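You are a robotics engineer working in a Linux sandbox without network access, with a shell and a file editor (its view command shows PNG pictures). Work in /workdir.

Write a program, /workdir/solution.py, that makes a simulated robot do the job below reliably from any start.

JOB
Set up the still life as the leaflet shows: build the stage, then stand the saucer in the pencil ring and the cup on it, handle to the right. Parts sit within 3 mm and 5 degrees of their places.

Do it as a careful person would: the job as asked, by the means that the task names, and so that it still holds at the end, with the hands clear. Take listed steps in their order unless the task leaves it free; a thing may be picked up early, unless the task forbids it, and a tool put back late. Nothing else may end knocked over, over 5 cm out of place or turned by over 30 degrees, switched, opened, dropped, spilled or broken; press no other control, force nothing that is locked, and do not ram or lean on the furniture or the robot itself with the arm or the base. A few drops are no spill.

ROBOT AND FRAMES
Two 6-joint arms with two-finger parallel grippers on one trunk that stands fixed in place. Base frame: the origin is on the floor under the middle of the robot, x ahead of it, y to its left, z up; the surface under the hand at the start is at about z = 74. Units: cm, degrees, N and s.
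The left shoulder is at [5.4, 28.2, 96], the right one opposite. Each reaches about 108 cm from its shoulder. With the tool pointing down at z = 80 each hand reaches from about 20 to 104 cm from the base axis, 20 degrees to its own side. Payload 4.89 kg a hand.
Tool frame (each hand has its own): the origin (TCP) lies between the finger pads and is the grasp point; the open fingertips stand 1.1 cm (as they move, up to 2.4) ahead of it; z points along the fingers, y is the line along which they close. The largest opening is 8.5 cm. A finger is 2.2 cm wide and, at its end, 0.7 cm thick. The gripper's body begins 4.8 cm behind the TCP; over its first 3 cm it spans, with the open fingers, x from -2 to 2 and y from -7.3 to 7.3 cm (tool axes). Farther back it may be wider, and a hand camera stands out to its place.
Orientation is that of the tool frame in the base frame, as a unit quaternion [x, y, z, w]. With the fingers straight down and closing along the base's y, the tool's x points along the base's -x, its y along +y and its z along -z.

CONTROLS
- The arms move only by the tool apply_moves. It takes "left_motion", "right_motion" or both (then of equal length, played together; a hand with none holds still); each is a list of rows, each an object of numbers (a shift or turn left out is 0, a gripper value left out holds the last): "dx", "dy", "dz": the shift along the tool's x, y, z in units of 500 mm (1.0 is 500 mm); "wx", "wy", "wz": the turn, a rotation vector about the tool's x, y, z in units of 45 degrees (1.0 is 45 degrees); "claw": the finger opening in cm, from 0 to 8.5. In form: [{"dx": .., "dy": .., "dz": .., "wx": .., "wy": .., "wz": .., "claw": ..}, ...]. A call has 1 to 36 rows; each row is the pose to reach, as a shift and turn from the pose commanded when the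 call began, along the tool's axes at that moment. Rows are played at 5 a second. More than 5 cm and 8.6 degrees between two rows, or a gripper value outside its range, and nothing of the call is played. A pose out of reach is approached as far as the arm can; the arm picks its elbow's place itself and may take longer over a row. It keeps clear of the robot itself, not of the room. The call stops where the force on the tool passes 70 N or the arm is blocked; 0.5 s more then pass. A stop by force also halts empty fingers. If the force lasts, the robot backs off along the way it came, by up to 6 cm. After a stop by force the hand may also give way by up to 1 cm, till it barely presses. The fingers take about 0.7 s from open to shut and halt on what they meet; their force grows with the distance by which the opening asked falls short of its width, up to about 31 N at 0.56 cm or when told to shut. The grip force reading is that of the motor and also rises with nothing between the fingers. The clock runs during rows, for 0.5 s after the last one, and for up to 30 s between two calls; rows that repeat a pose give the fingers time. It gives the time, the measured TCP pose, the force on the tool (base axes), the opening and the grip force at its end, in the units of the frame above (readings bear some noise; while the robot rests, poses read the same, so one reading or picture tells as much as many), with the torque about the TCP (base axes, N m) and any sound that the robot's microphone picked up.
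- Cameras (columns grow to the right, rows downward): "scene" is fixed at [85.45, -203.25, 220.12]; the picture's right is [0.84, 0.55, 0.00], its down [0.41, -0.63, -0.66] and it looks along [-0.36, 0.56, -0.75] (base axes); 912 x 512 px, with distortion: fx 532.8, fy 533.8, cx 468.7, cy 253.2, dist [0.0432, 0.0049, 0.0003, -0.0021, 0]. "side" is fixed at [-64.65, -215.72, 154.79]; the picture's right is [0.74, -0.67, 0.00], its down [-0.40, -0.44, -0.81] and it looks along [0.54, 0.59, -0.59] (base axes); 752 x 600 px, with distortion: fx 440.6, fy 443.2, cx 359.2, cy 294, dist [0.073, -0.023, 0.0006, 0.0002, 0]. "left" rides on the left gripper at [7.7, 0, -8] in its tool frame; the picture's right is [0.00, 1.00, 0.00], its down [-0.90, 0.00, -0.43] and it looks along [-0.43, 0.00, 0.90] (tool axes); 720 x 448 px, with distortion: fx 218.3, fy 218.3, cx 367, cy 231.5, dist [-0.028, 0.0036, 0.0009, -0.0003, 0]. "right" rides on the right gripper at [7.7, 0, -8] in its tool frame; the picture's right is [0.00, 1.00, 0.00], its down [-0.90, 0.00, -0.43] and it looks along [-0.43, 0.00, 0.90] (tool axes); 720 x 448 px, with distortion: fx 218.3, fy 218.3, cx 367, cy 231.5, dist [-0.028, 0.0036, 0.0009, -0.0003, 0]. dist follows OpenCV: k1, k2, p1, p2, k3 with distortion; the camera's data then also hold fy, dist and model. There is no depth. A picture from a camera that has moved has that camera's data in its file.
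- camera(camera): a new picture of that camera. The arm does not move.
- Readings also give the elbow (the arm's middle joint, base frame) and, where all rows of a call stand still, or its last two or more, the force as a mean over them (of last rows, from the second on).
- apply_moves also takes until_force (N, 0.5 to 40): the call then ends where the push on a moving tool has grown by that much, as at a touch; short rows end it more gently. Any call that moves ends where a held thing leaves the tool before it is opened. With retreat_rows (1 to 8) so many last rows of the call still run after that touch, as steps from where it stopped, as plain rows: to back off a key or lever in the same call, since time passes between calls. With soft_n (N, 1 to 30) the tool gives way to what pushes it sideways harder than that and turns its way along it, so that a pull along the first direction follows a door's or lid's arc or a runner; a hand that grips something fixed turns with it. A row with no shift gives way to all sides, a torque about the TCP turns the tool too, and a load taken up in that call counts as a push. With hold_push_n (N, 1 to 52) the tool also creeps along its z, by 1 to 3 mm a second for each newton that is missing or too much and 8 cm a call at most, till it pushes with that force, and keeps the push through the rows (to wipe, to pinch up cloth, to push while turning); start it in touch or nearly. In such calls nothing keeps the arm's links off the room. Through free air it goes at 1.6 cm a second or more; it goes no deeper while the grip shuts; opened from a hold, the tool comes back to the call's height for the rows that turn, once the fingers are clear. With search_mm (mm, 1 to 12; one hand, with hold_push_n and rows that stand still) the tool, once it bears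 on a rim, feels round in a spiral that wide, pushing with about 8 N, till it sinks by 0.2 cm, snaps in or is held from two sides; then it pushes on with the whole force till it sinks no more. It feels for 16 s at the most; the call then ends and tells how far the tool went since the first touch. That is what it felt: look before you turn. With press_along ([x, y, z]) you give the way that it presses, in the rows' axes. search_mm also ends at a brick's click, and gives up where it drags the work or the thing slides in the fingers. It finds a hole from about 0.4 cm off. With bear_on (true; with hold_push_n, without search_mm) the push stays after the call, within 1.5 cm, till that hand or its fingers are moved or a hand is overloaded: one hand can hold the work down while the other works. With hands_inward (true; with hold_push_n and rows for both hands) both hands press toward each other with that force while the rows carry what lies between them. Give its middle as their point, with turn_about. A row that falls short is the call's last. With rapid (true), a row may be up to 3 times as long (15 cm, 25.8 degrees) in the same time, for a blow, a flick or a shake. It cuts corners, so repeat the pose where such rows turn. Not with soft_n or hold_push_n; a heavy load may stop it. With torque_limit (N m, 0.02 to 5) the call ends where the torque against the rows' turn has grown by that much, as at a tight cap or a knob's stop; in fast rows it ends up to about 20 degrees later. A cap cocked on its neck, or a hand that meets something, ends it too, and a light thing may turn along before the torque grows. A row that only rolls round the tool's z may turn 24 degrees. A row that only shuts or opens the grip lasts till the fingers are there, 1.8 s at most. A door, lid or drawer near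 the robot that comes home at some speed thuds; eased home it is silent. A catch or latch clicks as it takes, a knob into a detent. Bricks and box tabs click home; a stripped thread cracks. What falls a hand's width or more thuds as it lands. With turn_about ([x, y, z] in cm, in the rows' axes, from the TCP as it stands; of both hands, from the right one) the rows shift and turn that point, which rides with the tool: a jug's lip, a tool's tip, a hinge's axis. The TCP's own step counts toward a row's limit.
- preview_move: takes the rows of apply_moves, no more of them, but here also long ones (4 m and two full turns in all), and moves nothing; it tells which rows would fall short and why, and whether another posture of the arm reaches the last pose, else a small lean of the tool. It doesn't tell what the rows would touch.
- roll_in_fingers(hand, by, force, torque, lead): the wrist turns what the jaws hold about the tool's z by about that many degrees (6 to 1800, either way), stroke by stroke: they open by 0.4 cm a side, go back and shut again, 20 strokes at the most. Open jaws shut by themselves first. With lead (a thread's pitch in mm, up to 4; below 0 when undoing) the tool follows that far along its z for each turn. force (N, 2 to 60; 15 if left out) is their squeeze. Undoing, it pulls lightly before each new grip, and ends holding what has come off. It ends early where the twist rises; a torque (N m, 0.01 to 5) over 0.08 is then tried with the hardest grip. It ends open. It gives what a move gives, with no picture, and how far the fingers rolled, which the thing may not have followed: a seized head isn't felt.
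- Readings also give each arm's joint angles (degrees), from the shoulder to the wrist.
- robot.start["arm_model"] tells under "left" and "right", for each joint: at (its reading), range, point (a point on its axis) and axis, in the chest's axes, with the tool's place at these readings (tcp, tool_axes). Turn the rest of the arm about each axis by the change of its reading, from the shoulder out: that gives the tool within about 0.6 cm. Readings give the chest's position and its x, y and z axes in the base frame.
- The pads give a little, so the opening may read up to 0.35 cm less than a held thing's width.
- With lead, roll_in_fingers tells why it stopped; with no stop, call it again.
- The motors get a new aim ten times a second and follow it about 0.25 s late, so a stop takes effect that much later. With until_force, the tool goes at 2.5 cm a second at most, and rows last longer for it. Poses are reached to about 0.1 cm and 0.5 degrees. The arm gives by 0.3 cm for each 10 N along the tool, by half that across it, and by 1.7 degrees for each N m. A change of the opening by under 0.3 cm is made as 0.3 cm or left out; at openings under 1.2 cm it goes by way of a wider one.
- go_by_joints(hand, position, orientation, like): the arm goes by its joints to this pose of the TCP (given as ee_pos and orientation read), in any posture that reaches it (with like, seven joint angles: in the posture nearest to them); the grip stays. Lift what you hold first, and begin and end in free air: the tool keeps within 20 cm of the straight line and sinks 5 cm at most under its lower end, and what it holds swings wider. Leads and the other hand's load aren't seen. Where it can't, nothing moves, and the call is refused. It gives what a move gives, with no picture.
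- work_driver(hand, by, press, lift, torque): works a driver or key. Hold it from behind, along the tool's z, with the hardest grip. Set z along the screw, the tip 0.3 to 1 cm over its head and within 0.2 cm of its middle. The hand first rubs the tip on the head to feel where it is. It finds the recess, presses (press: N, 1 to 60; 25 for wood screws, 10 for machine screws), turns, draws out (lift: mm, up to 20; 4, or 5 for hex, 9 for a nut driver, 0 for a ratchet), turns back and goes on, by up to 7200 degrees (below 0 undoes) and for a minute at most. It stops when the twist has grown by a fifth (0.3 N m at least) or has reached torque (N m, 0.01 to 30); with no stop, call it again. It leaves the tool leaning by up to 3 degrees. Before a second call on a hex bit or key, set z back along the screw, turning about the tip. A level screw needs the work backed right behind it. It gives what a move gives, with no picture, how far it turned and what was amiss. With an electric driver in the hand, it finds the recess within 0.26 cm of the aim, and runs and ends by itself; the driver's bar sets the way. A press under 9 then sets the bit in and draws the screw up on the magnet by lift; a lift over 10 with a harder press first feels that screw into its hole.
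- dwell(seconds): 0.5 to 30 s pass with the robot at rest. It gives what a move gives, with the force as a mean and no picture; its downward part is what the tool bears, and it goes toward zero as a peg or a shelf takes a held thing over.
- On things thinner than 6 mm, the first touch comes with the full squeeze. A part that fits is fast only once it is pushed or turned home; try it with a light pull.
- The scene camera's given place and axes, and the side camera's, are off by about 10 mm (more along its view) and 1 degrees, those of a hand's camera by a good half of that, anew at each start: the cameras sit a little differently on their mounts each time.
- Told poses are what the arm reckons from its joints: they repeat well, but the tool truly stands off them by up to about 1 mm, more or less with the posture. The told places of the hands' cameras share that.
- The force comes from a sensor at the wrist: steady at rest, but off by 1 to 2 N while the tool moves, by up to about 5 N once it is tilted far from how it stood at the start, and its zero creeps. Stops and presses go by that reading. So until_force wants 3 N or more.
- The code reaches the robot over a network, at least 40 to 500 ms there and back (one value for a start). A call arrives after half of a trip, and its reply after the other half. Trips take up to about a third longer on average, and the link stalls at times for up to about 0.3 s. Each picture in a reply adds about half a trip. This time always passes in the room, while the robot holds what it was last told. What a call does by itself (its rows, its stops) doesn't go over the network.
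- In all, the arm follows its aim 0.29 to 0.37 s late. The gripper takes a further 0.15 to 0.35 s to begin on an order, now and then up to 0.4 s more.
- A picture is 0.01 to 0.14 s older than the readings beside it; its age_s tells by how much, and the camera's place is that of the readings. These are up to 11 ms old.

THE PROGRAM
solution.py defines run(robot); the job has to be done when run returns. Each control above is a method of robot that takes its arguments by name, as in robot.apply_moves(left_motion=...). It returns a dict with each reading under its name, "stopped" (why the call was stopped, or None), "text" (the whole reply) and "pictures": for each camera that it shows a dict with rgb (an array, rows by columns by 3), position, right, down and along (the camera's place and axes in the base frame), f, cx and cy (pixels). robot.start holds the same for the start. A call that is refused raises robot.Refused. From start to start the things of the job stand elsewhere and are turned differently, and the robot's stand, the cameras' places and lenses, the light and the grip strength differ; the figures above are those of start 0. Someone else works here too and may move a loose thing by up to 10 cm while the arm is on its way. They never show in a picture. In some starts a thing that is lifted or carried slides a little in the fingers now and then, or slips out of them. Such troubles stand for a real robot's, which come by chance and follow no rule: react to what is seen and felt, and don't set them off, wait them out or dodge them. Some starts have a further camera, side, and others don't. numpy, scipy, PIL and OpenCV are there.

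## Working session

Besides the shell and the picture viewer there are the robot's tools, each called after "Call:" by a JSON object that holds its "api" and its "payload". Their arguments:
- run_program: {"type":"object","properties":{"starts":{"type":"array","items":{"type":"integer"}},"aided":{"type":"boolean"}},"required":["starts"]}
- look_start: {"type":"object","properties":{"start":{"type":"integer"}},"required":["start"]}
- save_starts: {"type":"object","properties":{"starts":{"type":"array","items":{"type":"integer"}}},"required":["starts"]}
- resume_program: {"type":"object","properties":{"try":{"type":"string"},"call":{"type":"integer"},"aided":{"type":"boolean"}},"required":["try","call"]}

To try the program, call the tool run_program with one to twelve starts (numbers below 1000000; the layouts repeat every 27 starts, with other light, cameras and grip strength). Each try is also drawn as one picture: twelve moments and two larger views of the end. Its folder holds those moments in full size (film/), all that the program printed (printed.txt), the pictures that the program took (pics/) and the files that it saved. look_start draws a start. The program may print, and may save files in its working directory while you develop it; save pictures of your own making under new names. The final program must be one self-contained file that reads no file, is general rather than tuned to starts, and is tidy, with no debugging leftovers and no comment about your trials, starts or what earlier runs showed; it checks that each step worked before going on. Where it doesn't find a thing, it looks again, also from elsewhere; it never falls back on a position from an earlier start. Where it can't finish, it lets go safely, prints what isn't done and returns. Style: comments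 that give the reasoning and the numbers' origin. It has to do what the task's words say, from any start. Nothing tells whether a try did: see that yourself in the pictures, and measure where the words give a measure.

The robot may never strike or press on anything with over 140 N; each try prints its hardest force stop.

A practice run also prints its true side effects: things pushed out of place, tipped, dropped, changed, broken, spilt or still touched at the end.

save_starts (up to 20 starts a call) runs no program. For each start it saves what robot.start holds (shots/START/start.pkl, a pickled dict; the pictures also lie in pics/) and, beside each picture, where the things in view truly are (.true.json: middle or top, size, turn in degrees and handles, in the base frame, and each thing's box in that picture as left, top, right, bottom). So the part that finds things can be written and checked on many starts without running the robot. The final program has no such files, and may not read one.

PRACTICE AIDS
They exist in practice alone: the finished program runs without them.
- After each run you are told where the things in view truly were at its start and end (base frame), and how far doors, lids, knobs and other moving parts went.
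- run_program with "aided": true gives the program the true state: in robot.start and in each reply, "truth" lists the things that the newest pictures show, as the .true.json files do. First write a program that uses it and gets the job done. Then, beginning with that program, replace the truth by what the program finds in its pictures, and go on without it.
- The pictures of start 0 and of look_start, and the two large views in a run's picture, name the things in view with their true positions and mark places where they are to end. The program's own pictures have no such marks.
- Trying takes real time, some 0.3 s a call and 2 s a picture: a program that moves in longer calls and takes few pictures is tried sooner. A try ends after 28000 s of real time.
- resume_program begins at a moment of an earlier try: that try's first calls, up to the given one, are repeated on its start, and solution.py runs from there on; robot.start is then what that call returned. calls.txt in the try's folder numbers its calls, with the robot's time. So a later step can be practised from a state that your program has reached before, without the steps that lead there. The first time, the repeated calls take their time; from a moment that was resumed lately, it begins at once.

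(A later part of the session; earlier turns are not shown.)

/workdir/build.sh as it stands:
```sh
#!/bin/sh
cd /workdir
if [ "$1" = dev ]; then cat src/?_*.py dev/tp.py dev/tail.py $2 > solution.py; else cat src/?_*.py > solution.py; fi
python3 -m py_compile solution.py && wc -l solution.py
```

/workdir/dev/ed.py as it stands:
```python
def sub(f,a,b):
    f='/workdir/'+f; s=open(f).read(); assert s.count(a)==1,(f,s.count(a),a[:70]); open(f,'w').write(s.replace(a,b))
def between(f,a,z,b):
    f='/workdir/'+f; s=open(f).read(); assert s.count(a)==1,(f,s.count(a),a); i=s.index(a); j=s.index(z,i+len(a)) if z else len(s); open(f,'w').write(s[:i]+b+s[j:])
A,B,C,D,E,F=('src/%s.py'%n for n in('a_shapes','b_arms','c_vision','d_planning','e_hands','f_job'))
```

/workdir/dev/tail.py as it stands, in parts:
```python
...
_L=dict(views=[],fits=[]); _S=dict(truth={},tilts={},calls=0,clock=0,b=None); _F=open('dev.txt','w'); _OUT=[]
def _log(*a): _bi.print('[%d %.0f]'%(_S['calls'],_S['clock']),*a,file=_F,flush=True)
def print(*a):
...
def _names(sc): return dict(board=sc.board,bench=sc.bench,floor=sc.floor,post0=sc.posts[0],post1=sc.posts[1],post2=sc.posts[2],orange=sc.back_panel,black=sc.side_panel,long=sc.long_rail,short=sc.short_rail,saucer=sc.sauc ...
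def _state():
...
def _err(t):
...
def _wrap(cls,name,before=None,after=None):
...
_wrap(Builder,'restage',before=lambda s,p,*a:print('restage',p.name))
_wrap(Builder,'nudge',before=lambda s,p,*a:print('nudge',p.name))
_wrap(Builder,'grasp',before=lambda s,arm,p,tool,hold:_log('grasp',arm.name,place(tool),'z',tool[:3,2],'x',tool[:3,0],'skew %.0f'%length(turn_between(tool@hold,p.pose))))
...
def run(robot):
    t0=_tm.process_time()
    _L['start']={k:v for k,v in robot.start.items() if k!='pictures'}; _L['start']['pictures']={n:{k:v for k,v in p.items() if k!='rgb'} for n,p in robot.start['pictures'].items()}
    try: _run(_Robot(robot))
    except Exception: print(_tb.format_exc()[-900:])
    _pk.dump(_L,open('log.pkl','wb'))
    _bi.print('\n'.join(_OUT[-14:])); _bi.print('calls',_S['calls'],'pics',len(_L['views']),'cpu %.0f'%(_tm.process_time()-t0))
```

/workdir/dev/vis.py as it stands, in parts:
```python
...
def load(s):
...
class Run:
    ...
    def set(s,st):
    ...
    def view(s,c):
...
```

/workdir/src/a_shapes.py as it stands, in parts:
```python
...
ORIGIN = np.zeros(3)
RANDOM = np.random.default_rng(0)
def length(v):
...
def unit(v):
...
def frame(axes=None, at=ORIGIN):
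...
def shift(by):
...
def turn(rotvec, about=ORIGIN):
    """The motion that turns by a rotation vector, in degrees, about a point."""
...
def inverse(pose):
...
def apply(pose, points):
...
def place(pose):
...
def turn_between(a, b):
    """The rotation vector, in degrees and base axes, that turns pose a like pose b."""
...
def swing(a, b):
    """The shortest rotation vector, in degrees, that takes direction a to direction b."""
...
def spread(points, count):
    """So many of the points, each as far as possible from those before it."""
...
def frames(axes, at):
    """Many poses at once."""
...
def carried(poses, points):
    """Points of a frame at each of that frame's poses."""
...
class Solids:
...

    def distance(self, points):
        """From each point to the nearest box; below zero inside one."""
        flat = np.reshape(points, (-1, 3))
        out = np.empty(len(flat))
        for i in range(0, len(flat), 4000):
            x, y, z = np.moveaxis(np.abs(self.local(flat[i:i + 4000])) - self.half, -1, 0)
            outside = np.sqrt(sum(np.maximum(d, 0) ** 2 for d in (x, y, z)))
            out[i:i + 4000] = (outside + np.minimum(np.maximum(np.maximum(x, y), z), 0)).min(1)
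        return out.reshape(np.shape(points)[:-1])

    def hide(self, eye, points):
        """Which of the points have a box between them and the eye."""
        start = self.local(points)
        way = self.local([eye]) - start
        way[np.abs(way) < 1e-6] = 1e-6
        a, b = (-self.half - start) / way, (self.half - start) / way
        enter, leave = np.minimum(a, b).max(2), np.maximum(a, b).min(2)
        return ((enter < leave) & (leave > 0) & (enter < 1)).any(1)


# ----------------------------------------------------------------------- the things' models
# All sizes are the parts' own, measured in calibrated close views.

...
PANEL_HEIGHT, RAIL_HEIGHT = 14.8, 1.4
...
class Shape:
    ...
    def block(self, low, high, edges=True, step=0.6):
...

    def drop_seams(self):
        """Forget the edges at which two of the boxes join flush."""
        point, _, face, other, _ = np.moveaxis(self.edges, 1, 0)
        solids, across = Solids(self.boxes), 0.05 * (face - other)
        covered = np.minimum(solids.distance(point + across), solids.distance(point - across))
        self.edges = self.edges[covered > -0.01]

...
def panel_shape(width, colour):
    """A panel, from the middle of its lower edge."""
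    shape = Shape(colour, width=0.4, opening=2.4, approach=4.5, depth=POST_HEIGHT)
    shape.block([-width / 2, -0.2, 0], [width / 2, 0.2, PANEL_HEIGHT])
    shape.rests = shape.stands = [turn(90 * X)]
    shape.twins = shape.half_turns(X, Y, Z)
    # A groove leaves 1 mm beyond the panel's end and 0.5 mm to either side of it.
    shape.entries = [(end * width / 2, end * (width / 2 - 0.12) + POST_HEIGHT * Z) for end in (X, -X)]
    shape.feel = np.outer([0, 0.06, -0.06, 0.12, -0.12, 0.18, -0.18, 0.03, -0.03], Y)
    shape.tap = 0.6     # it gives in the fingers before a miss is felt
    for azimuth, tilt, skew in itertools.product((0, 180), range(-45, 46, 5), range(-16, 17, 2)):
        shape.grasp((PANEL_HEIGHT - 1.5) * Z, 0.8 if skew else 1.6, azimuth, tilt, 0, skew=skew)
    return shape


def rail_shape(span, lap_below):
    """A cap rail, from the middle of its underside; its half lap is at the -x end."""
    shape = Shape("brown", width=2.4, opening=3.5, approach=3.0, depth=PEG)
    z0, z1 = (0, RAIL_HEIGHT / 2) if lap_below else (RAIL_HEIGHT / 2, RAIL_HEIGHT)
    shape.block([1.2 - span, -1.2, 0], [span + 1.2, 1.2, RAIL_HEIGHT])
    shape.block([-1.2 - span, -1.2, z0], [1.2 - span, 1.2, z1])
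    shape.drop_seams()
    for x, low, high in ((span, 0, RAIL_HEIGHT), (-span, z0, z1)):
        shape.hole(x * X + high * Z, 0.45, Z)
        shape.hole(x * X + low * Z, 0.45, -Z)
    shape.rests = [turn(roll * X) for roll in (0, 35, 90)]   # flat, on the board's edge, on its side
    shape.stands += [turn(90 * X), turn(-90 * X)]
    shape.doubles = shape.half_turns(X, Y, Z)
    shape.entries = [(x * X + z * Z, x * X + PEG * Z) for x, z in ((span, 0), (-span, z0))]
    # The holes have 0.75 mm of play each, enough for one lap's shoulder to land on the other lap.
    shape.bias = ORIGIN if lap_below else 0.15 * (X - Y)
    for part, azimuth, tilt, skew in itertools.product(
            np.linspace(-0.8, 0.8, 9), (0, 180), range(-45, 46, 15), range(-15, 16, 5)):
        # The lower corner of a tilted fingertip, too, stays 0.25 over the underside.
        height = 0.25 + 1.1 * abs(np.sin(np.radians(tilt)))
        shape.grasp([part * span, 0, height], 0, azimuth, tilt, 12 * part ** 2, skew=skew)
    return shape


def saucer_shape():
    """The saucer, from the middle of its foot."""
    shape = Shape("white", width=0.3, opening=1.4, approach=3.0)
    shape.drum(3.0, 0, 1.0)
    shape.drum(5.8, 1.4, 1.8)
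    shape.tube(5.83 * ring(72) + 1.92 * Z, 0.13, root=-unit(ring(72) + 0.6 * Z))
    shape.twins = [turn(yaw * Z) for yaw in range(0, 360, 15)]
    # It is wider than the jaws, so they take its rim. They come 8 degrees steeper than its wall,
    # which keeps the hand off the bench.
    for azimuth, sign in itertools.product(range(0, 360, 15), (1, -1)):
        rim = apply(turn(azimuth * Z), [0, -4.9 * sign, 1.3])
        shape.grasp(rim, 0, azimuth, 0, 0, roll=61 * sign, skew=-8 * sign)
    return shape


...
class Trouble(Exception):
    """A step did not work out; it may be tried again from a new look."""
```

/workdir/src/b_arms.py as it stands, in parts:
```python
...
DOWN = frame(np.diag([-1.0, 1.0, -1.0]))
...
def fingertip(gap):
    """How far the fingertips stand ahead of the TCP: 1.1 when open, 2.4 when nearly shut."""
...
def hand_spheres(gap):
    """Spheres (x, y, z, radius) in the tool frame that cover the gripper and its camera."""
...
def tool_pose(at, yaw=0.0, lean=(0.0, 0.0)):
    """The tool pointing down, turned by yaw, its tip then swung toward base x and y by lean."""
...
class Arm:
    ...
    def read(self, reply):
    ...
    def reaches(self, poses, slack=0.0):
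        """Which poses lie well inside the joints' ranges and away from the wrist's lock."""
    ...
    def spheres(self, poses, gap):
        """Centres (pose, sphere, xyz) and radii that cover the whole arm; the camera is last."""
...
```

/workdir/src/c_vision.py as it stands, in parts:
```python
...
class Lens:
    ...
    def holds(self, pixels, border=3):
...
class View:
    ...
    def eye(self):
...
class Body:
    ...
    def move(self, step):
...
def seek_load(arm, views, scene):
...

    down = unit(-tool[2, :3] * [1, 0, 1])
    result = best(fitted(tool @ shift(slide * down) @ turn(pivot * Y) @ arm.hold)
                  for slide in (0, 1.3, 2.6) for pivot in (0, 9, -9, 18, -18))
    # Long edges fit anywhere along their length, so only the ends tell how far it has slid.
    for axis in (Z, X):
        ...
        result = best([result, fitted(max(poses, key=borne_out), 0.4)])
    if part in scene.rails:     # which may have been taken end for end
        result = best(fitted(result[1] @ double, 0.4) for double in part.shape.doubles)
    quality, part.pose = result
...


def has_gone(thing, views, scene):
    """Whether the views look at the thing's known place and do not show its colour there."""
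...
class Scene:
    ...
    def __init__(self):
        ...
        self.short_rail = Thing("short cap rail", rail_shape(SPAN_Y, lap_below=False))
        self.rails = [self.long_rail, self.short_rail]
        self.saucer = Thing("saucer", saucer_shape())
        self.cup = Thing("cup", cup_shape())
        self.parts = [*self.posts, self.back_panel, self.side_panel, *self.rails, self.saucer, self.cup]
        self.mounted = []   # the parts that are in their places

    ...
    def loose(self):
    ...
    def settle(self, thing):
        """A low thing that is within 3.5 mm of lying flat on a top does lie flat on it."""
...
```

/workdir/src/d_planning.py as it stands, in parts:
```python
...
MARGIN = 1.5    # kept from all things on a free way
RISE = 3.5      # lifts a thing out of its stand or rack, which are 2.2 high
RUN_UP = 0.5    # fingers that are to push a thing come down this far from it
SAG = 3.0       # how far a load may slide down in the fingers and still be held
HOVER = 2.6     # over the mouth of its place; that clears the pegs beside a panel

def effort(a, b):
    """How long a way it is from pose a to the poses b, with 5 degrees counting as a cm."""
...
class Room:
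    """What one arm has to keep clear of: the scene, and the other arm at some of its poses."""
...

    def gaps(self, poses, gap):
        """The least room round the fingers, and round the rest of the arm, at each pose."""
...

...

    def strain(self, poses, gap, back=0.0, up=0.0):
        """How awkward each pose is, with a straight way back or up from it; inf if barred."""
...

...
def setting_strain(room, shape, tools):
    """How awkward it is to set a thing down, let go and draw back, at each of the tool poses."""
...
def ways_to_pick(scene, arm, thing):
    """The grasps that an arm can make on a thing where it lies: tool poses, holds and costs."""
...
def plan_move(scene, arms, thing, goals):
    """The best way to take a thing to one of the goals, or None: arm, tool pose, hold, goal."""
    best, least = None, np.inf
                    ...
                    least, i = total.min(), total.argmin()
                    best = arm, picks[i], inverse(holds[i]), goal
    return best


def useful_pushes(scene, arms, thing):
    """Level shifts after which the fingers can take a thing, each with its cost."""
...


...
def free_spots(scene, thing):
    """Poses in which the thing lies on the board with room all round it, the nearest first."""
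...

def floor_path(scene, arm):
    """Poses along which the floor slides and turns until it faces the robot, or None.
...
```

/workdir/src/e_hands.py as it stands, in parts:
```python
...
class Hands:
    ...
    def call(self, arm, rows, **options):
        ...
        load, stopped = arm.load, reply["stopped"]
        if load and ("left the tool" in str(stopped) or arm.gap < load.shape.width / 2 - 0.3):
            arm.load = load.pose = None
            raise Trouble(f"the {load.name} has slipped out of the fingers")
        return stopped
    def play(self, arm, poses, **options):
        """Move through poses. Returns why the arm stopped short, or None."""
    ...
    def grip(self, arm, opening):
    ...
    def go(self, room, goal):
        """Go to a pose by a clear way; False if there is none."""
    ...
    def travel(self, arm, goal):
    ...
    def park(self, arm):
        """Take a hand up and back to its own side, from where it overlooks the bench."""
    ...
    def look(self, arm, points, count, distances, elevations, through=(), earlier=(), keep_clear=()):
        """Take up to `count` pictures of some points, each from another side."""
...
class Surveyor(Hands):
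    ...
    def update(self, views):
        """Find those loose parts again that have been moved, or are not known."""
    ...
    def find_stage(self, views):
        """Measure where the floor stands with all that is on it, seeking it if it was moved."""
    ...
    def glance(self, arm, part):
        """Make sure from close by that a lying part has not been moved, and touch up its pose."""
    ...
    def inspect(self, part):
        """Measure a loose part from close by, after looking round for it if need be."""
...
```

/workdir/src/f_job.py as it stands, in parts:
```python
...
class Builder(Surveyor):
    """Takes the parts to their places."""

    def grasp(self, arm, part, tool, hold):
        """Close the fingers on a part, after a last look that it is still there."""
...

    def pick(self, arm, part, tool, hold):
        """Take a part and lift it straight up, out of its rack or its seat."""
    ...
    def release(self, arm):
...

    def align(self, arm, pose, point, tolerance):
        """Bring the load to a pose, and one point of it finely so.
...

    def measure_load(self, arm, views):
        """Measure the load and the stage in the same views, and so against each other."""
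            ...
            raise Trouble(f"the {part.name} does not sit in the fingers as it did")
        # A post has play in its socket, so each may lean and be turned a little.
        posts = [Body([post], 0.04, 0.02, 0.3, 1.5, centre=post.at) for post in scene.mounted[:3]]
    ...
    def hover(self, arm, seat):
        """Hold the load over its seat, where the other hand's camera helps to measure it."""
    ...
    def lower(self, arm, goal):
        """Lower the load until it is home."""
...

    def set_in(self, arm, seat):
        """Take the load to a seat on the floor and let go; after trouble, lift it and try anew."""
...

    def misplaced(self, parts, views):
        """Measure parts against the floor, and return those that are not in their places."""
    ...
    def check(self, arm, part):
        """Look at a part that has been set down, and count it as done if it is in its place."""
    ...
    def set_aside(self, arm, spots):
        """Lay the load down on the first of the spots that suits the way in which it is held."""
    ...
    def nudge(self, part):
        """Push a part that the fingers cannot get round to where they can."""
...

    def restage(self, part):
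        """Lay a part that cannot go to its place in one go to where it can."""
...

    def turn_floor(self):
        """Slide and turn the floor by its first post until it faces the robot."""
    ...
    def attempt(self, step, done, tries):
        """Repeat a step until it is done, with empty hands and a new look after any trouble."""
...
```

View /tmp/v/a.png

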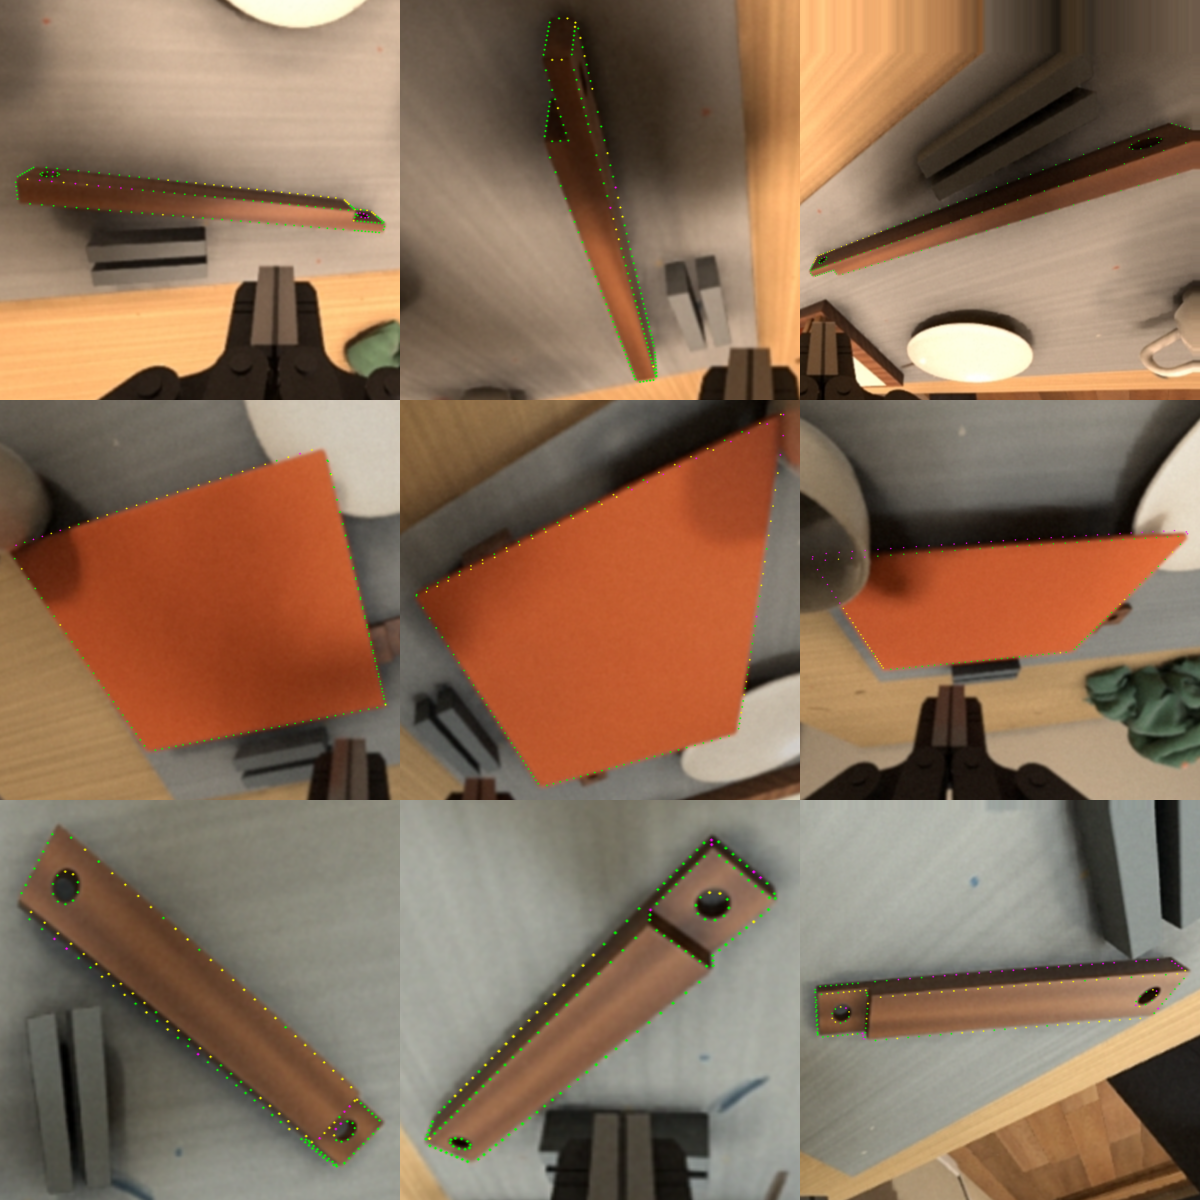

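```bash
cd /workdir && for p in saucer cup orange; do echo $p $(for f in runs/01[456]*/dev.txt; do awk -v p="mount $p" '/=== mount/{on=index($0,p)} on&&/until_force.: 30/{print $NF}' $f; done | sort -n | sed -n '1p;2p;$p'); done
cat > /tmp/e4.py <<'E'
exec(open('/workdir/dev/ed.py').read())
between(A,"    def grasp(self","    def drop_seams",'''    def grasp(self, at, pad, azimuth, tilt, cost, roll=0.0, skew=0.0, side=ORIGIN):
        """A way to hold the thing, with a point of it `pad` cm up from the fingertips.

        The tool is tilted about the line along which the fingers close, and rolled across it.
        A skew leans the fingers against the faces that they close on, to reach farther.
        It comes from above, unless `side` turns it about that point.
        """
        base, turned = shift(at) @ turn(side), turn(azimuth * Z) @ turn(roll * X)
        tool = turn(tilt * Y) @ DOWN @ shift((pad - fingertip(self.width)) * Z)
        lift = self.opening / 2 * abs(np.sin(np.radians(skew)))
        self.grasps.append((base @ shift(lift * Z) @ turned @ turn(skew * X) @ tool,
                            base @ turned @ tool, cost + (tilt / 30) ** 2 + abs(skew)))

    def square_grasps(self):
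        """The tool poses and costs of the grasps that have no skew."""
        picks, held, cost = map(np.array, zip(*self.grasps))
        square = np.isclose(picks, held).all((1, 2))
        return held[square], cost[square]

    def fills(self, gap):
        """Whether fingers that have shut to this gap have the thing between them."""
        return self.width / 3 < gap < self.width + 0.9

''')
sub(A,"""0.8 if skew else 1.6, azimuth, tilt, 0, skew=skew)
""","""0.8 if skew else 1.6, azimuth, tilt, 0, skew=skew)
    # One that has fallen is taken by whichever edge is free.
    shape.doubles = [np.eye(4), turn(90 * Y, shape.middle)]
    for angle, along, azimuth, tilt, skew in itertools.product(
            range(0, 360, 90), (-4, 0, 4), (0, 180), (-35, 0, 35), range(-24, 25, 12)):
        height = (width if angle % 180 else PANEL_HEIGHT) / 2 - 1.5
        at = shape.middle + apply(turn(angle * Y), [along, 0, height])
        shape.grasp(at, 0.8 if skew else 1.6, azimuth, tilt, 3 + abs(along), skew=skew, side=angle * Y)
""")
sub(A,"shape.stands += [turn(90 * X), turn(-90 * X)]","shape.stands = [turn(roll * X) for roll in (0, 90, -90, 180)]")
sub(A,"""12 * part ** 2, skew=skew)
""","""12 * part ** 2, skew=skew)
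        # One that has fallen on its side or its back is taken near an end, to be passed on.
        for roll, y, z in ((90, 1.2 - height, 0.7), (-90, height - 1.2, 0.7), (180, 0, 1.4 - height)):
            if abs(part) > 0.5 and abs(tilt) <= 30:
                shape.grasp([part * span, y, z], 0, azimuth, tilt, 8, skew=skew, side=roll * X)
""")
sub(A,"""        shape.grasp(rim, 0, azimuth, 0, 0, roll=61 * sign, skew=-8 * sign)
""","""        shape.grasp(rim, 0, azimuth, 0, 0, roll=61 * sign, skew=-8 * sign)
        shape.grasp(rim, 0, azimuth, 0, 10, roll=61 * sign)
""")
sub(C,"if part in scene.rails:     # which may have been taken end for end","if len(part.shape.entries) > 1:     # a rail or a panel may be held the other way round")
sub(C,"""        self.rails = [self.long_rail, self.short_rail]
""","")
sub(C,"[*self.posts, self.back_panel, self.side_panel, *self.rails, self.saucer, self.cup]","""[*self.posts, self.back_panel, self.side_panel, self.long_rail,
                      self.short_rail, self.saucer, self.cup]""")
sub(E,"arm.gap < load.shape.width / 2 - 0.3):","not load.shape.fills(arm.gap)):")
sub(E,"""            arm.load = load.pose = None
""","""            arm.load = load.pose = None
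""")
between(D,"    def gaps(self","    def strain",'''    def distance(self, points):
        """From each point to the nearest thing, or to 2 cm short of the other arm."""
        between = (cdist(points.reshape(-1, 3), self.centres) - self.radii).min(1) - 2
        return np.minimum(self.solids.distance(points), between.reshape(points.shape[:-1]))

    def gaps(self, poses, gap):
        """The least room round the fingers, and round the rest of the arm, at each pose."""
        centres, radii = self.arm.spheres(poses, gap)
        # The larger spheres model the arm more roughly, so they get more to spare.
        room = self.distance(centres) - 1.1 * radii - 0.7 * (radii > 4.5)
        return room[:, radii < 0.9].min(1), room[:, radii > 0.9].min(1)

    def clearance(self, poses):
        """The least room at each pose: round arm and load, and round the load if it has slid."""
        room = np.minimum(*self.gaps(poses, self.arm.gap))
        if not self.arm.load:
            return np.c_[room, room]
        hull = carried(poses, apply(self.arm.hold, self.arm.load.shape.hull))
        held, slid = self.distance(np.array([hull, hull - SAG * Z])).min(2)
        return np.c_[np.minimum(room, held - 0.5), slid + 1.0]

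''')
sub(D,"def useful_pushes(",'''def crowding(shape, firsts, seconds):
    """How awkward it is for two hands to hold a thing at once, for each pair of tool poses."""
    hand = hand_spheres(shape.opening)
    hand = np.vstack([hand[:-8:5], hand[-8:]])
    centres, gaps = carried(seconds, hand[:, :3]).reshape(-1, 3), []
    for first in firsts:
        room = (cdist(centres, apply(first, hand[:, :3])) - hand[:, 3]).min(1)
        gaps.append((room.reshape(len(seconds), -1) - hand[:, 3]).min(1))
    gaps = np.reshape(gaps, (len(firsts), len(seconds)))
    return np.where(gaps > 3, 8 / np.maximum(gaps - 2, 1), np.inf)


def onward_costs(scene, arm, other, thing, may_pass=True):
    """For each square grasp, what it costs an arm to get a thing to its place from that hold."""
    shape, room = thing.shape, Room(scene, arm, without=[thing])
    held, own = shape.square_grasps()
    cost = np.min([setting_strain(room, shape, goal @ held) for goal in scene.goals(thing)], 0)
    if may_pass and not np.isfinite(cost).any():
        cost = 20 + passing_costs(shape, held, onward_costs(scene, other, arm, thing, False))
    return own + cost


def passing_costs(shape, tools, onward):
    """For each tool pose on a thing, the least cost of passing it on to a square grasp."""
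    live = np.isfinite(onward)
    if not live.any():
        return np.full(len(tools), np.inf)
    return (crowding(shape, tools, shape.square_grasps()[0][live]) + onward[live]).min(1)


def plan_relay(scene, arms, thing):
    """The best way to pick a thing so that the other hand can take it over, or None."""
    best, least = None, np.inf
    for arm, other in (arms, arms[::-1]):
        picks, held, cost = ways_to_pick(scene, arm, thing)
        if np.isfinite(cost).any():
            cost += passing_costs(thing.shape, held, onward_costs(scene, other, arm, thing))
            if cost.min() < least:
                least, i = cost.min(), cost.argmin()
                best = arm, picks[i], inverse(held[i])
    return best


def meetings(scene, giver, taker):
    """Ways to pass a load on: the giver's tool pose, and the taker's on the thing."""
    thing, shape, count = giver.load, giver.load.shape, 20000
    given, (held, _) = inverse(giver.hold), shape.square_grasps()
    cost = crowding(shape, [given], held)[0] + onward_costs(scene, taker, giver, thing)
    for taken in held[np.argsort(cost)[:min(10, np.isfinite(cost).sum())]]:
        # The hands meet over the board, and no higher than they have to.
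        at = apply(scene.board.pose, RANDOM.uniform([-28, -14, 14], [28, 4, 36], (count, 3)))
        poses = frames(Rotation.random(count, RANDOM).as_matrix(), at) @ shift(-shape.middle)
        poses = poses[giver.reaches(poses @ given, -1) & taker.reaches(poses @ taken, -1)][:400]
        if not len(poses):
            continue
        strain = effort(thing.pose, poses) / 30 + place(poses @ shift(shape.middle))[:, 2] / 10
        for arm, tool in ((giver, given), (taker, taken)):
            strain += Room(scene, arm, [thing]).strain(poses @ tool, shape.opening, shape.approach)
        strain[Room(scene, giver).clearance(poses @ given).min(1) < 2 * MARGIN] = np.inf
        for pose in poses[np.argsort(strain)[:min(5, np.isfinite(strain).sum())]]:
            leaving = [pose @ given, pose @ given @ shift(-shape.approach * Z)]
            room = Room(scene, taker, [thing], giver, leaving)
            if np.isfinite(room.strain((pose @ taken)[None], shape.opening, shape.approach)[0]):
                yield pose @ given, taken


def stances(edge, corner, leans):
    """Tool poses that have a corner of the fingers at an edge, and what their slant costs.

    The edge's frame has y outward and z up. The corner lies so far outward and so far ahead
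    of the TCP, and the tool's tip leans inward.
    """
    ways = np.array(list(itertools.product(leans, (0, 10, -10, 20, -20), (0, 180))))
    poses = [edge @ shift(1.1 * abs(np.sin(np.radians(tilt))) * Z) @ turn(-lean * X) @ turn(tilt * Y)
             @ shift([0, -corner[0], corner[1]]) @ turn(yaw * Z) @ DOWN for lean, tilt, yaw in ways]
    return np.array(poses), np.abs(ways) @ [0.1, 0.2, 0]


def tipping_path(tool, tip, pivot):
    """Tool poses that raise a panel's edge with the fingertip at `tip`, about its far edge.

    A squeeze of 0.3 cm, some 6 N, holds the edge on the pad. Once the pad lies too flat for
    friction, the finger slides under the panel.
    """
    axis, poses = unit(np.cross(tip - pivot, Z)), []
    for share in np.linspace(0, 1, 21):
        at = tip + unit(pivot - tip) * np.interp(share, [0.75, 1], [0.3, 1.8])
        at = apply(turn(TIPPING * share * axis, pivot), at)
        poses.append(shift(at - tip) @ turn(-TIPPING * share * axis, tip) @ tool)
    return np.array(poses)


def plan_tipping(scene, arms, panel):
    """How two hands can tip up a lying panel between them, or None.

    One stops its far edge with shut fingers, the other raises its near edge with one pad.
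    Returns each hand's arm and tool pose, just outside its edge and level with the top face.
    """
    shape, plans = panel.shape, []
    up = panel.pose[:3, 1] * np.sign(panel.pose[2, 1])
    rooms = {arm: Room(scene, arm, without=[panel]) for arm in arms}
    for way, aside, (stopper, raiser) in itertools.product(
            (X, -X, Z, -Z) if up[2] > 0.8 else (), (0, 2.5, -2.5, 5, -5), (arms, arms[::-1])):
        out, half = panel.pose[:3, :3] @ way, np.ptp(shape.hull @ way) / 2
        top = frame(np.c_[np.cross(out, up), out, up], panel.middle) @ shift([aside, 0, 0.2])
        near, far = (top @ turn(yaw * Z) @ shift((half + RUN_UP) * Y) for yaw in (0, 180))
        stops, stop_cost = stances(far, (-0.7, fingertip(0)), (0, 7, 14))
        starts, cost = stances(near, (TIPPING_GAP / 2, fingertip(TIPPING_GAP)), (12, 18))
        stop_cost += rooms[stopper].strain(stops, 0, up=RISE)
        cost += rooms[raiser].strain(starts, TIPPING_GAP, up=RISE)
        plans += [(stop_cost[i] + cost[k] + abs(aside) - 10 * out[2], stopper, stops[i], raiser,
                   (starts[k], place(near), place(far)))
                  for i, k in itertools.product(np.argsort(stop_cost)[:3], np.argsort(cost)[:3])]
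    for cost, stopper, stop, raiser, start in sorted(plans, key=lambda plan: plan[0]):
        if np.isfinite(cost):
            room = Room(scene, raiser, [panel], stopper, [stop, shift(RISE * Z) @ stop])
            if np.isfinite(room.strain(tipping_path(*start)[::5], TIPPING_GAP, up=RISE)).all():
                return (stopper, stop), (raiser, start[0])
    return None


def useful_pushes(''')
sub(D,"HOVER = 2.6 ","""TIPPING, TIPPING_GAP = 35.0, 4.5    # how far a lying panel is tipped up, and with what opening
HOVER = 2.6 """)
sub(D,"best = arm, picks[i], inverse(holds[i]), goal","best = arm, picks[i], inverse(holds[i])")
sub(D,"or None: arm, tool pose, hold, goal.","or None: arm, tool pose, hold.")
between(F,"    def grasp(self","    def pick",'''    def close_on(self, arm, part, tool):
        """Go the last, straight stretch onto a part, and shut the fingers."""
        shape, back = part.shape, shift(-part.shape.approach * Z)
        self.move(arm, tool @ back, 1.0)
        if not self.move(arm, tool, 0.5, until_force=8) or effort(arm.pose, tool) < 0.6:
            self.grip(arm, 0)
            if shape.fills(arm.gap):
                return
            self.grip(arm, shape.opening)
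        self.move(arm, arm.pose @ back, 1.0)
        raise Trouble(f"the fingers missed the {part.name}")

    def grasp(self, arm, part, tool, hold):
        """Take hold of a part, after a last look that it is still there."""
        before = part.pose
        self.park(self.other(arm))
        self.grip(arm, part.shape.opening)
        self.travel(arm, tool @ shift(-part.shape.approach * Z))
        if not part.is_tall:
            self.glance(arm, part)
        self.close_on(arm, part, part.pose @ inverse(before) @ tool)
        arm.load, arm.hold = part, hold

''')
sub(F,"    def align(self",'''    def pass_on(self, giver):
        """Pass the load to the other hand, which takes it in a better way."""
        taker, part = self.other(giver), giver.load
        self.park(taker)
        self.grip(taker, part.shape.opening)
        for tool, taken in meetings(self.scene, giver, taker):
            if self.go(self.room(giver), tool):
                break
        else:
            raise Trouble(f"the {part.name} cannot be passed to the other hand")
        views = self.look(taker, spread(part.hull, 16), 2, (16, 26), (0, 70), [part])
        self.measure_hold(giver, views + [self.view(giver)])
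        tool, room = part.pose @ taken, Room(self.scene, taker, [part], giver)
        if min(room.gaps(tool[None], taker.gap))[0] < -1:
            raise Trouble(f"the {part.name} has shifted in the fingers")
        self.travel(taker, tool @ shift(-part.shape.approach * Z))
        self.close_on(taker, part, tool)
        taker.load, taker.hold = part, inverse(taken)
        self.release(giver)
        self.park(giver)

    def tip_up(self, panel, plan):
        """Raise one edge of a lying panel against the other hand, and take it by that edge."""
        (stopper, _), (raiser, _) = plan
        self.park(raiser)
        for (arm, tool), gap in zip(plan, (0, TIPPING_GAP)):
            self.grip(arm, gap)
            self.travel(arm, shift(RISE * Z) @ tool)
        if has_gone(panel, [self.view(arm) for arm in self.arms], self.scene):
            raise Trouble(f"the {panel.name} has been moved")
        # The stop goes down to the ground, the pad only as far as its twin stays off the panel.
        for (arm, tool), depth in zip(plan, (3.0, 0.7)):
            if not self.move(arm, shift(0.3 * Z) @ tool, 0.4, until_force=4):
                self.move(arm, shift(-depth * Z) @ tool, 0.1, until_force=3)
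        pivot = apply(stopper.pose, fingertip(0) * Z)
        inward = raiser.pose[:3, 1] * np.sign(raiser.pose[:3, 1] @ (pivot - place(raiser.pose)))
        stroke = shift(2.5 * unit(inward * [1, 1, 0]))
        if self.move(raiser, stroke @ raiser.pose, 0.1, until_force=6):
            tip = apply(raiser.pose, fingertip(TIPPING_GAP) * Z) - TIPPING_GAP / 2 * inward
            path = tipping_path(raiser.pose, tip, pivot)
            if not self.play(raiser, path, until_force=30):
                self.grip(raiser, 0)
        self.move(stopper, shift(RISE * Z) @ stopper.pose, 0.5)
        if panel.shape.fills(raiser.gap):
            # It now lies in the plane between the pads, with its edge 2 cm up from their tips.
            normal = panel.pose[:3, 1] * np.sign(panel.pose[2, 1])
            raised = turn(swing(normal, raiser.pose[:3, 1] * np.sign(raiser.pose[2, 1])), pivot)
            hold = inverse(raiser.pose) @ raised @ panel.pose
            hull = apply(hold, panel.shape.hull)
            raiser.load = panel
            raiser.hold = shift([0, -hull[:, 1].mean(), fingertip(0) - 2 - hull[:, 2].min()]) @ hold
        self.move(raiser, shift(RISE * Z) @ raiser.pose, 0.5)
        self.park(stopper)
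        if not raiser.load:
            raise Trouble(f"the {panel.name} did not come up")

    def align(self''')
between(F,"    def measure_load(self","        # A post has play",'''    def measure_hold(self, arm, views):
        part = arm.load
        if seek_load(arm, views, self.scene) < 0.3:
            part.pose = arm.pose @ arm.hold
            raise Trouble(f"the {part.name} does not sit in the fingers as it did")
        arm.hold = inverse(arm.pose) @ part.pose

    def measure_load(self, arm, views):
        """Measure the load and the stage in the same views, and so against each other."""
        scene, part = self.scene, arm.load
        self.find_stage(views)
        self.measure_hold(arm, views)
''')
between(F,"    def set_in(self","    def misplaced",'''    def set_in(self, arm, goal):
        """Take the load to a goal on the stage; after trouble there, lift it out again."""
        floor = self.scene.floor
        seat = inverse(floor.pose) @ goal
        self.hover(arm, seat)
        height = arm.pose[2, 3]
        try:
            self.lower(arm, floor.pose @ seat)
        except Trouble:
            self.move(arm, shift((height - arm.pose[2, 3]) * Z) @ arm.pose, 0.5)
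            raise

    def deliver(self, arm):
        """Put the load in its place, by way of the other hand if it is not held right for that."""
        part = arm.load
        for _ in range(7):
            arm = arm if arm.load else self.other(arm)
            goals = np.array(self.scene.goals(part))
            cost = setting_strain(Room(self.scene, arm), part.shape, goals @ inverse(arm.hold))
            try:
                if np.isfinite(cost).any():
                    self.set_in(arm, goals[np.argmin(cost + effort(part.pose, goals) / 12)])
                    break
                self.pass_on(arm)
            except Trouble as trouble:
                if not any(each.load for each in self.arms):
                    raise
                print("once more:", trouble)
        else:
            raise Trouble(f"the {part.name} could not be set in")
        self.release(arm)
        self.check(arm, part)

''')
between(F,"    def restage(self","    def turn_floor",'''    def restage(self, part, spots):
        """Lay a part on one of some spots; False if it cannot be taken to any."""
        plan = plan_move(self.scene, self.arms, part, spots)
        if plan:
            self.pick(part, *plan)
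            self.set_aside(plan[0], spots)
        return bool(plan)

    def take(self, part):
        """Get a part into a hand and return that arm, or else move it to where that will do."""
        scene, arms = self.scene, self.arms
        plan = plan_move(scene, arms, part, scene.goals(part))
        if not plan and part.shape.entries:
            plan = plan_relay(scene, arms, part)
        if plan:
            self.pick(part, *plan)
            return plan[0]
        plan = part in (scene.back_panel, scene.side_panel) and plan_tipping(scene, arms, part)
        if plan:
            self.tip_up(part, plan)
            return plan[1][0]
        spots = free_spots(scene, part)
        if not (self.restage(part, handy(scene, arms, part, spots[:20])) or self.restage(part, spots)):
            self.nudge(part)
        return None

    def mount(self, part):
        """Take a part to its place, or else a step nearer to that."""
        scene, cup = self.scene, self.scene.cup
        self.inspect(part)
        if part is scene.saucer and cup.pose is not None and length(cup.middle - part.middle) < 5:
            self.inspect(cup)
            self.restage(cup, free_spots(scene, cup))
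            return
        arm = self.take(part)
        if arm:
            self.deliver(arm)

''')
sub(F,"def pick(self, arm, part, tool, hold)","def pick(self, part, arm, tool, hold)")
sub(D,"def floor_path(",'''def handy(scene, arms, thing, spots):
    """Those of the spots from which the thing can go straight to its place."""
    pose, good = thing.pose, []
    for thing.pose in spots:
        if plan_move(scene, arms, thing, scene.goals(thing)):
            good.append(thing.pose)
    thing.pose = pose
    return good


def floor_path(''')
sub('dev/tail.py',"_wrap(Builder,'nudge'","""_wrap(Builder,'pass_on',before=lambda s,a:print('pass on from',a.name))
_wrap(Builder,'tip_up',before=lambda s,p,pl:print('tip up by',pl[1][0].name))
_wrap(Builder,'measure_hold',before=lambda s,a,v:_S.update(h=a.hold),after=lambda s,r,a,v:_log('hold change',apply(a.hold@inverse(_S['h']),Z)-Z,turn_between(_S['h'],a.hold).round()))
_sl=seek_load
def seek_load(arm,views,scene):
    st=_state(); _S['seek']=1; r=_sl(arm,views,scene); _S['seek']=0; N=_names(scene)
    _L['fits'].append(dict(before=st,after=_state(),views=[v.call for v in views],bodies=[([k for k in N if N[k] is arm.load],0)]))
    _log('load#%d'%(len(_L['fits'])-1),[v.call for v in views],round(r,2),_err(arm.load)); return r
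_wrap(Builder,'nudge'""")
sub('dev/tail.py',"print(_tb.format_exc()[-900:])","_log(_tb.format_exc()); print(' | '.join(l.strip() for l in _tb.format_exc().splitlines()[-7:] if not set(l)<=set(' ~^'))[-300:])")
sub('dev/tail.py',"_OUT[-14:]","_OUT[:7]+_OUT[7:][-2:]")
E
python3 /tmp/e4.py; cat > /tmp/t5.py <<'E'
exec(open('/workdir/dev/vis.py').read())
for s in (47,71,50):
    R=Run(f'016_start{s}'); i=max(i for i,F in enumerate(R.L['fits']) if F['bodies'][0][1] is None)
    F=R.L['fits'][i]; R.set(F['after']); p=R.T[F['bodies'][0][0][0]]; arms=list(R.arms.values()); R.sc.settle(p)
    for a in arms: a.pose=tool_pose([62,38*a.side,112])
    t=time.time(); print(s,len(p.shape.grasps),len(p.shape.square_grasps()[0]),plan_move(R.sc,arms,p,R.sc.goals(p))); pl=plan_relay(R.sc,arms,p); print('relay',time.time()-t)
    if pl:
        a,tool,hold=pl; print(a.name,place(tool),tool[:3,2],place(inverse(hold))); a.pose=shift(3.5*Z)@tool; a.load=p; a.hold=hold; p.pose=a.pose@hold; b=arms[a is arms[0]]
        m=next(meetings(R.sc,a,b),None)
        if m: k=m[0]@hold@m[1]; print('meet',place(m[0]),m[0][:3,2],place(k),k[:3,2],place(m[1]),time.time()-t)
    if s==50:
        R.set(F['after'])
        for a in arms: a.pose=tool_pose([62,38*a.side,112])
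        pl=plan_tipping(R.sc,arms,p); print(pl and [(a.name,place(t),t[:3,2]) for a,t in pl],time.time()-t)
E
python3 /tmp/t5.py
```

```text
saucer 0.27 0.28 0.41
cup 6.0 6.0 6.12
orange 0.38 0.38 0.41
47 1722 246 None
relay 0.30732059478759766
right [ 88.38 -38.19  78.18] [ 0.03  0.26 -0.97] [8.46 1.66 0.7 ]
meet [ 70.87 -36.93  90.81] [-0.15  0.39 -0.91] [ 68.72 -25.76  91.04] [ 0.95 -0.26 -0.19] [-2.58  0.    2.86] 0.5443100929260254
71 1722 246 None
relay 0.2782747745513916
left [77.01 30.91 78.12] [-0.16 -0.2  -0.97] [-6.86 -0.   -1.46]
meet [ 65.06  16.45 102.87] [-0.2  -0.72  0.67] [ 68.23   6.96 103.38] [ 0.2   0.72 -0.67] [ 2.18 -0.    2.86] 0.4000430107116699
50 1006 110 None
relay 0.15867018699645996
right [ 74.11 -30.34  78.36] [ 0.88 -0.04 -0.47] [ 0.    0.   14.94]
meet [ 71.24 -24.31  99.13] [-0.54  0.79 -0.29] [ 63.14 -13.46  95.04] [ 0.93 -0.34  0.17] [-0.48  0.    0.81] 0.26549625396728516
[('right', array([ 81.64, -40.99,  79.77]), array([-0.07,  0.  , -1.  ])), ('left', array([ 81.77, -22.59,  80.39]), array([ 0.27, -0.3 , -0.92]))] 0.5910122394561768
```

```bash
cd /workdir && cat > dev/resume.py <<'E'
# resume.py NPARTS RUN:CALL ... -> /tmp/res.py (state restored is the one whose arm poses match)
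import pickle,sys,base64,glob,zlib
S=[]
for a in sys.argv[2:]:
    r,c=a.split(':'); L=pickle.load(open(f'/workdir/runs/{r}/log.pkl','rb'))
    st=[v for v in L['views'] if v['call']==int(c)][0]; st=dict(st,truth=None); S.append(({k:v for k,v in L['start'].items() if k!='truth'},st))
open('/tmp/res.py','w').write('''
import base64 as _b64, zlib as _zl
_RS=_pk.loads(_zl.decompress(_b64.b64decode(%r)))
_run2=run
class _R2:
    def __init__(s,r,start): s.r=r; s.start=start; s.Refused=r.Refused
    def __getattr__(s,n): return getattr(s.r,n)
def run(robot):
    start,st=min(_RS,key=lambda x:sum(length(place(x[1]['arms'][n]['pose'])-robot.start[n+'_ee_pos']) for n in('left','right'))+length(np.subtract(x[0]['chest position'],robot.start['chest position'])))
    for p in start['pictures'].values(): p['rgb']=np.zeros((448,720,3))
    def build(b):
        N=_names(b.scene); sc=b.scene
        for k,p in st['poses'].items(): N[k].pose=p
        sc.backdrop.pose=sc.board.pose; sc.mounted=[N[k] for k in st['mounted']]
        h=st['bench'][0][1]; sc.bench.shape.block([-h[0],-h[1],-4],[h[0],h[1],0],edges=False)
        for A in b.arms:
            a=st['arms'][A.name]; A.mount,A.grey=a['mount'],a['grey']; A.read(robot.start)
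        for n in range(len(sc.mounted)+1,min(9,len(sc.mounted)+%d)+1):
            if not b.attempt(lambda:b.mount(sc.loose()[0]),lambda:len(sc.mounted)==n,_S.get('tries',4)): return
    Builder.build=build; _run2(_R2(robot,start))
'''%(base64.b64encode(zlib.compress(pickle.dumps(S))),int(sys.argv[1])))
E
for s in 47 50 71; do grep -A2 "slipped" runs/016_start$s/dev.txt | tail -2 | cut -c1-80; done; python3 dev/resume.py 1 016_start47:243 016_start71:270 016_start50:$(grep -A1 "orange back panel has slipped" runs/016_start50/dev.txt | tail -1 | sed 's/^\[\([0-9]*\).*/\1/') && ./build.sh dev /tmp/res.py
```

```text
[243 662] fit#138 [238, 239, 242, 243] [0.65] work board
[243 662] seek#139 long cap rail [238, 239, 242, 243] 0.69 
[186 474] fit#101 [181, 182, 185, 186] [0.53] work board
[186 474] seek#102 orange back panel [181, 182, 185, 186] 0.72 
[270 625] fit#165 [265, 266, 269, 270] [0.67] work board
[270 625] seek#166 short cap rail [265, 266, 269, 270] 0.67 
2529 solution.py
```

Call:
{"api": "resume_program", "payload": {"try": "016_start47", "call": 243, "aided": true}}

```text
start 47: the program ran to its end; ended at 800 s after 54 calls; force stops 0; side effects: none; picture: runs/017_start47/film.png
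truly, at the start (base frame, cm): stage floor middle [84.5, -0.4, 76.2], turned 179.0 degrees; grooved post middle [89.4, 35.5, 84.9], turned -89.0 degrees; grooved post middle [89.5, 28.5, 84.9], turned -89.0 degrees; grooved post middle [89.6, 21.5, 84.9], turned -89.0 degrees; orange back panel middle [93.2, -34.4, 82.6], turned -89.0 degrees; black side panel middle [74.7, 16.0, 82.6], turned 1.0 degrees; long cap rail middle [86.0, -33.5, 75.9], turned -89.0 degrees; short cap rail middle [78.9, 34.4, 75.9], turned 21.0 degrees; small saucer middle [73.3, -26.2, 76.2], turned -89.0 degrees; small coffee cup middle [74.5, -42.1, 77.8], turned 118.0 degrees
truly, at the end (base frame, cm): stage floor middle [76.4, -4.1, 76.2], turned -89.0 degrees; grooved post middle [68.4, 5.6, 84.9], turned -89.0 degrees; grooved post middle [84.0, 5.8, 84.9], turned -89.0 degrees; grooved post middle [84.3, -13.8, 84.9], turned 1.0 degrees; orange back panel middle [84.2, -4.0, 84.6], turned -89.0 degrees; black side panel middle [76.3, 5.7, 84.6], turned 1.0 degrees; long cap rail middle [84.2, -4.0, 92.9], turned -89.0 degrees; short cap rail middle [78.9, 34.4, 75.9], turned 21.0 degrees; small saucer middle [73.3, -26.2, 76.2], turned -89.0 degrees; small coffee cup middle [74.5, -42.1, 77.8], turned 118.0 degrees
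[18] pass on from right
[54] not in place: short cap rail, saucer, cup
calls 54 pics 14 cpu 11
```

Call:
{"api": "resume_program", "payload": {"try": "016_start71", "call": 270, "aided": true}}

```text
start 71: the program ran to its end; ended at 760 s after 56 calls; force stops 0; side effects: none; picture: runs/018_start71/film.png
truly, at the start (base frame, cm): stage floor middle [84.2, 2.8, 76.2], turned 140.0 degrees; grooved post middle [89.0, 38.9, 84.9], turned -87.0 degrees; grooved post middle [89.3, 31.9, 84.9], turned -87.0 degrees; grooved post middle [89.7, 25.0, 84.9], turned -87.0 degrees; orange back panel middle [94.9, -30.9, 82.6], turned -87.0 degrees; black side panel middle [74.9, 19.0, 82.6], turned 3.0 degrees; long cap rail middle [87.6, -30.2, 75.9], turned -87.0 degrees; short cap rail middle [77.1, 39.7, 75.9], turned 38.0 degrees; small saucer middle [66.0, -23.1, 76.2], turned -68.0 degrees; small coffee cup middle [80.7, -35.2, 77.8], turned 174.0 degrees; still life work board middle [80.8, -0.5, 75.7], turned -87.0 degrees
truly, at the end (base frame, cm): stage floor middle [74.9, -1.0, 76.2], turned -86.0 degrees; grooved post middle [66.5, 8.2, 84.9], turned -85.0 degrees; grooved post middle [82.1, 9.3, 84.9], turned -86.0 degrees; grooved post middle [83.4, -10.3, 84.9], turned 4.0 degrees; orange back panel middle [82.7, -0.5, 84.6], turned -86.0 degrees; black side panel middle [74.3, 8.8, 84.6], turned 4.0 degrees; long cap rail middle [82.8, -0.5, 92.9], turned -86.0 degrees; short cap rail middle [74.2, 8.8, 92.9], turned -86.0 degrees; small saucer middle [66.0, -23.1, 76.2], turned -68.0 degrees; small coffee cup middle [80.7, -35.2, 77.8], turned 174.0 degrees
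[19] pass on from left
[56] not in place: saucer, cup
calls 56 pics 14 cpu 11
```

Call:
{"api": "resume_program", "payload": {"try": "016_start50", "call": 186, "aided": true}}

```text
start 50: the program ran to its end; ended at 952 s after 172 calls; force stops 0; side effects: none; picture: runs/019_start50/film.png
truly, at the start (base frame, cm): stage floor middle [73.0, 3.6, 76.2], turned -85.0 degrees; grooved post middle [91.7, 39.6, 84.9], turned -92.0 degrees; grooved post middle [91.6, 32.6, 84.9], turned -92.0 degrees; grooved post middle [91.4, 25.6, 84.9], turned -92.0 degrees; orange back panel middle [92.6, -30.5, 82.6], turned -92.0 degrees; black side panel middle [76.2, 20.7, 82.6], turned -2.0 degrees; long cap rail middle [85.4, -29.3, 75.9], turned -92.0 degrees; short cap rail middle [82.1, 34.1, 75.9], turned -179.0 degrees; small saucer middle [72.7, -18.4, 76.2], turned 1.0 degrees; small coffee cup middle [72.3, -39.9, 77.8], turned -39.0 degrees; still life work board middle [80.7, 0.8, 75.7], turned -92.0 degrees
truly, at the end (base frame, cm): stage floor middle [77.0, 1.3, 76.2], turned -102.0 degrees; grooved post middle [82.5, -10.0, 84.9], turned -103.0 degrees; grooved post middle [71.5, 12.5, 84.9], turned -102.0 degrees; grooved post middle [86.7, 9.2, 84.9], turned -102.0 degrees; orange back panel middle [84.6, -0.4, 84.6], turned -102.0 degrees; black side panel middle [76.0, 20.6, 82.6], turned -1.0 degrees; long cap rail middle [84.5, -29.3, 75.9], turned -92.0 degrees; short cap rail middle [81.8, 34.2, 75.9], turned -179.0 degrees; small saucer middle [72.6, -18.2, 76.2], turned 0.0 degrees; small coffee cup middle [71.2, -41.5, 77.8], turned -38.0 degrees
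[19] pass on from right
[48] once more: the orange back panel touches something too early
[57] once more: the orange back panel touches something too early
[65] once more: the orange back panel does not sit in the fingers as it did
[65] pass on from left
[92] once more: there is no clear way for the right arm
[92] pass on from right
[134] pass on from left
[172] not in place: black side panel, long cap rail, short cap rail, saucer, cup
calls 172 pics 43 cpu 31
```

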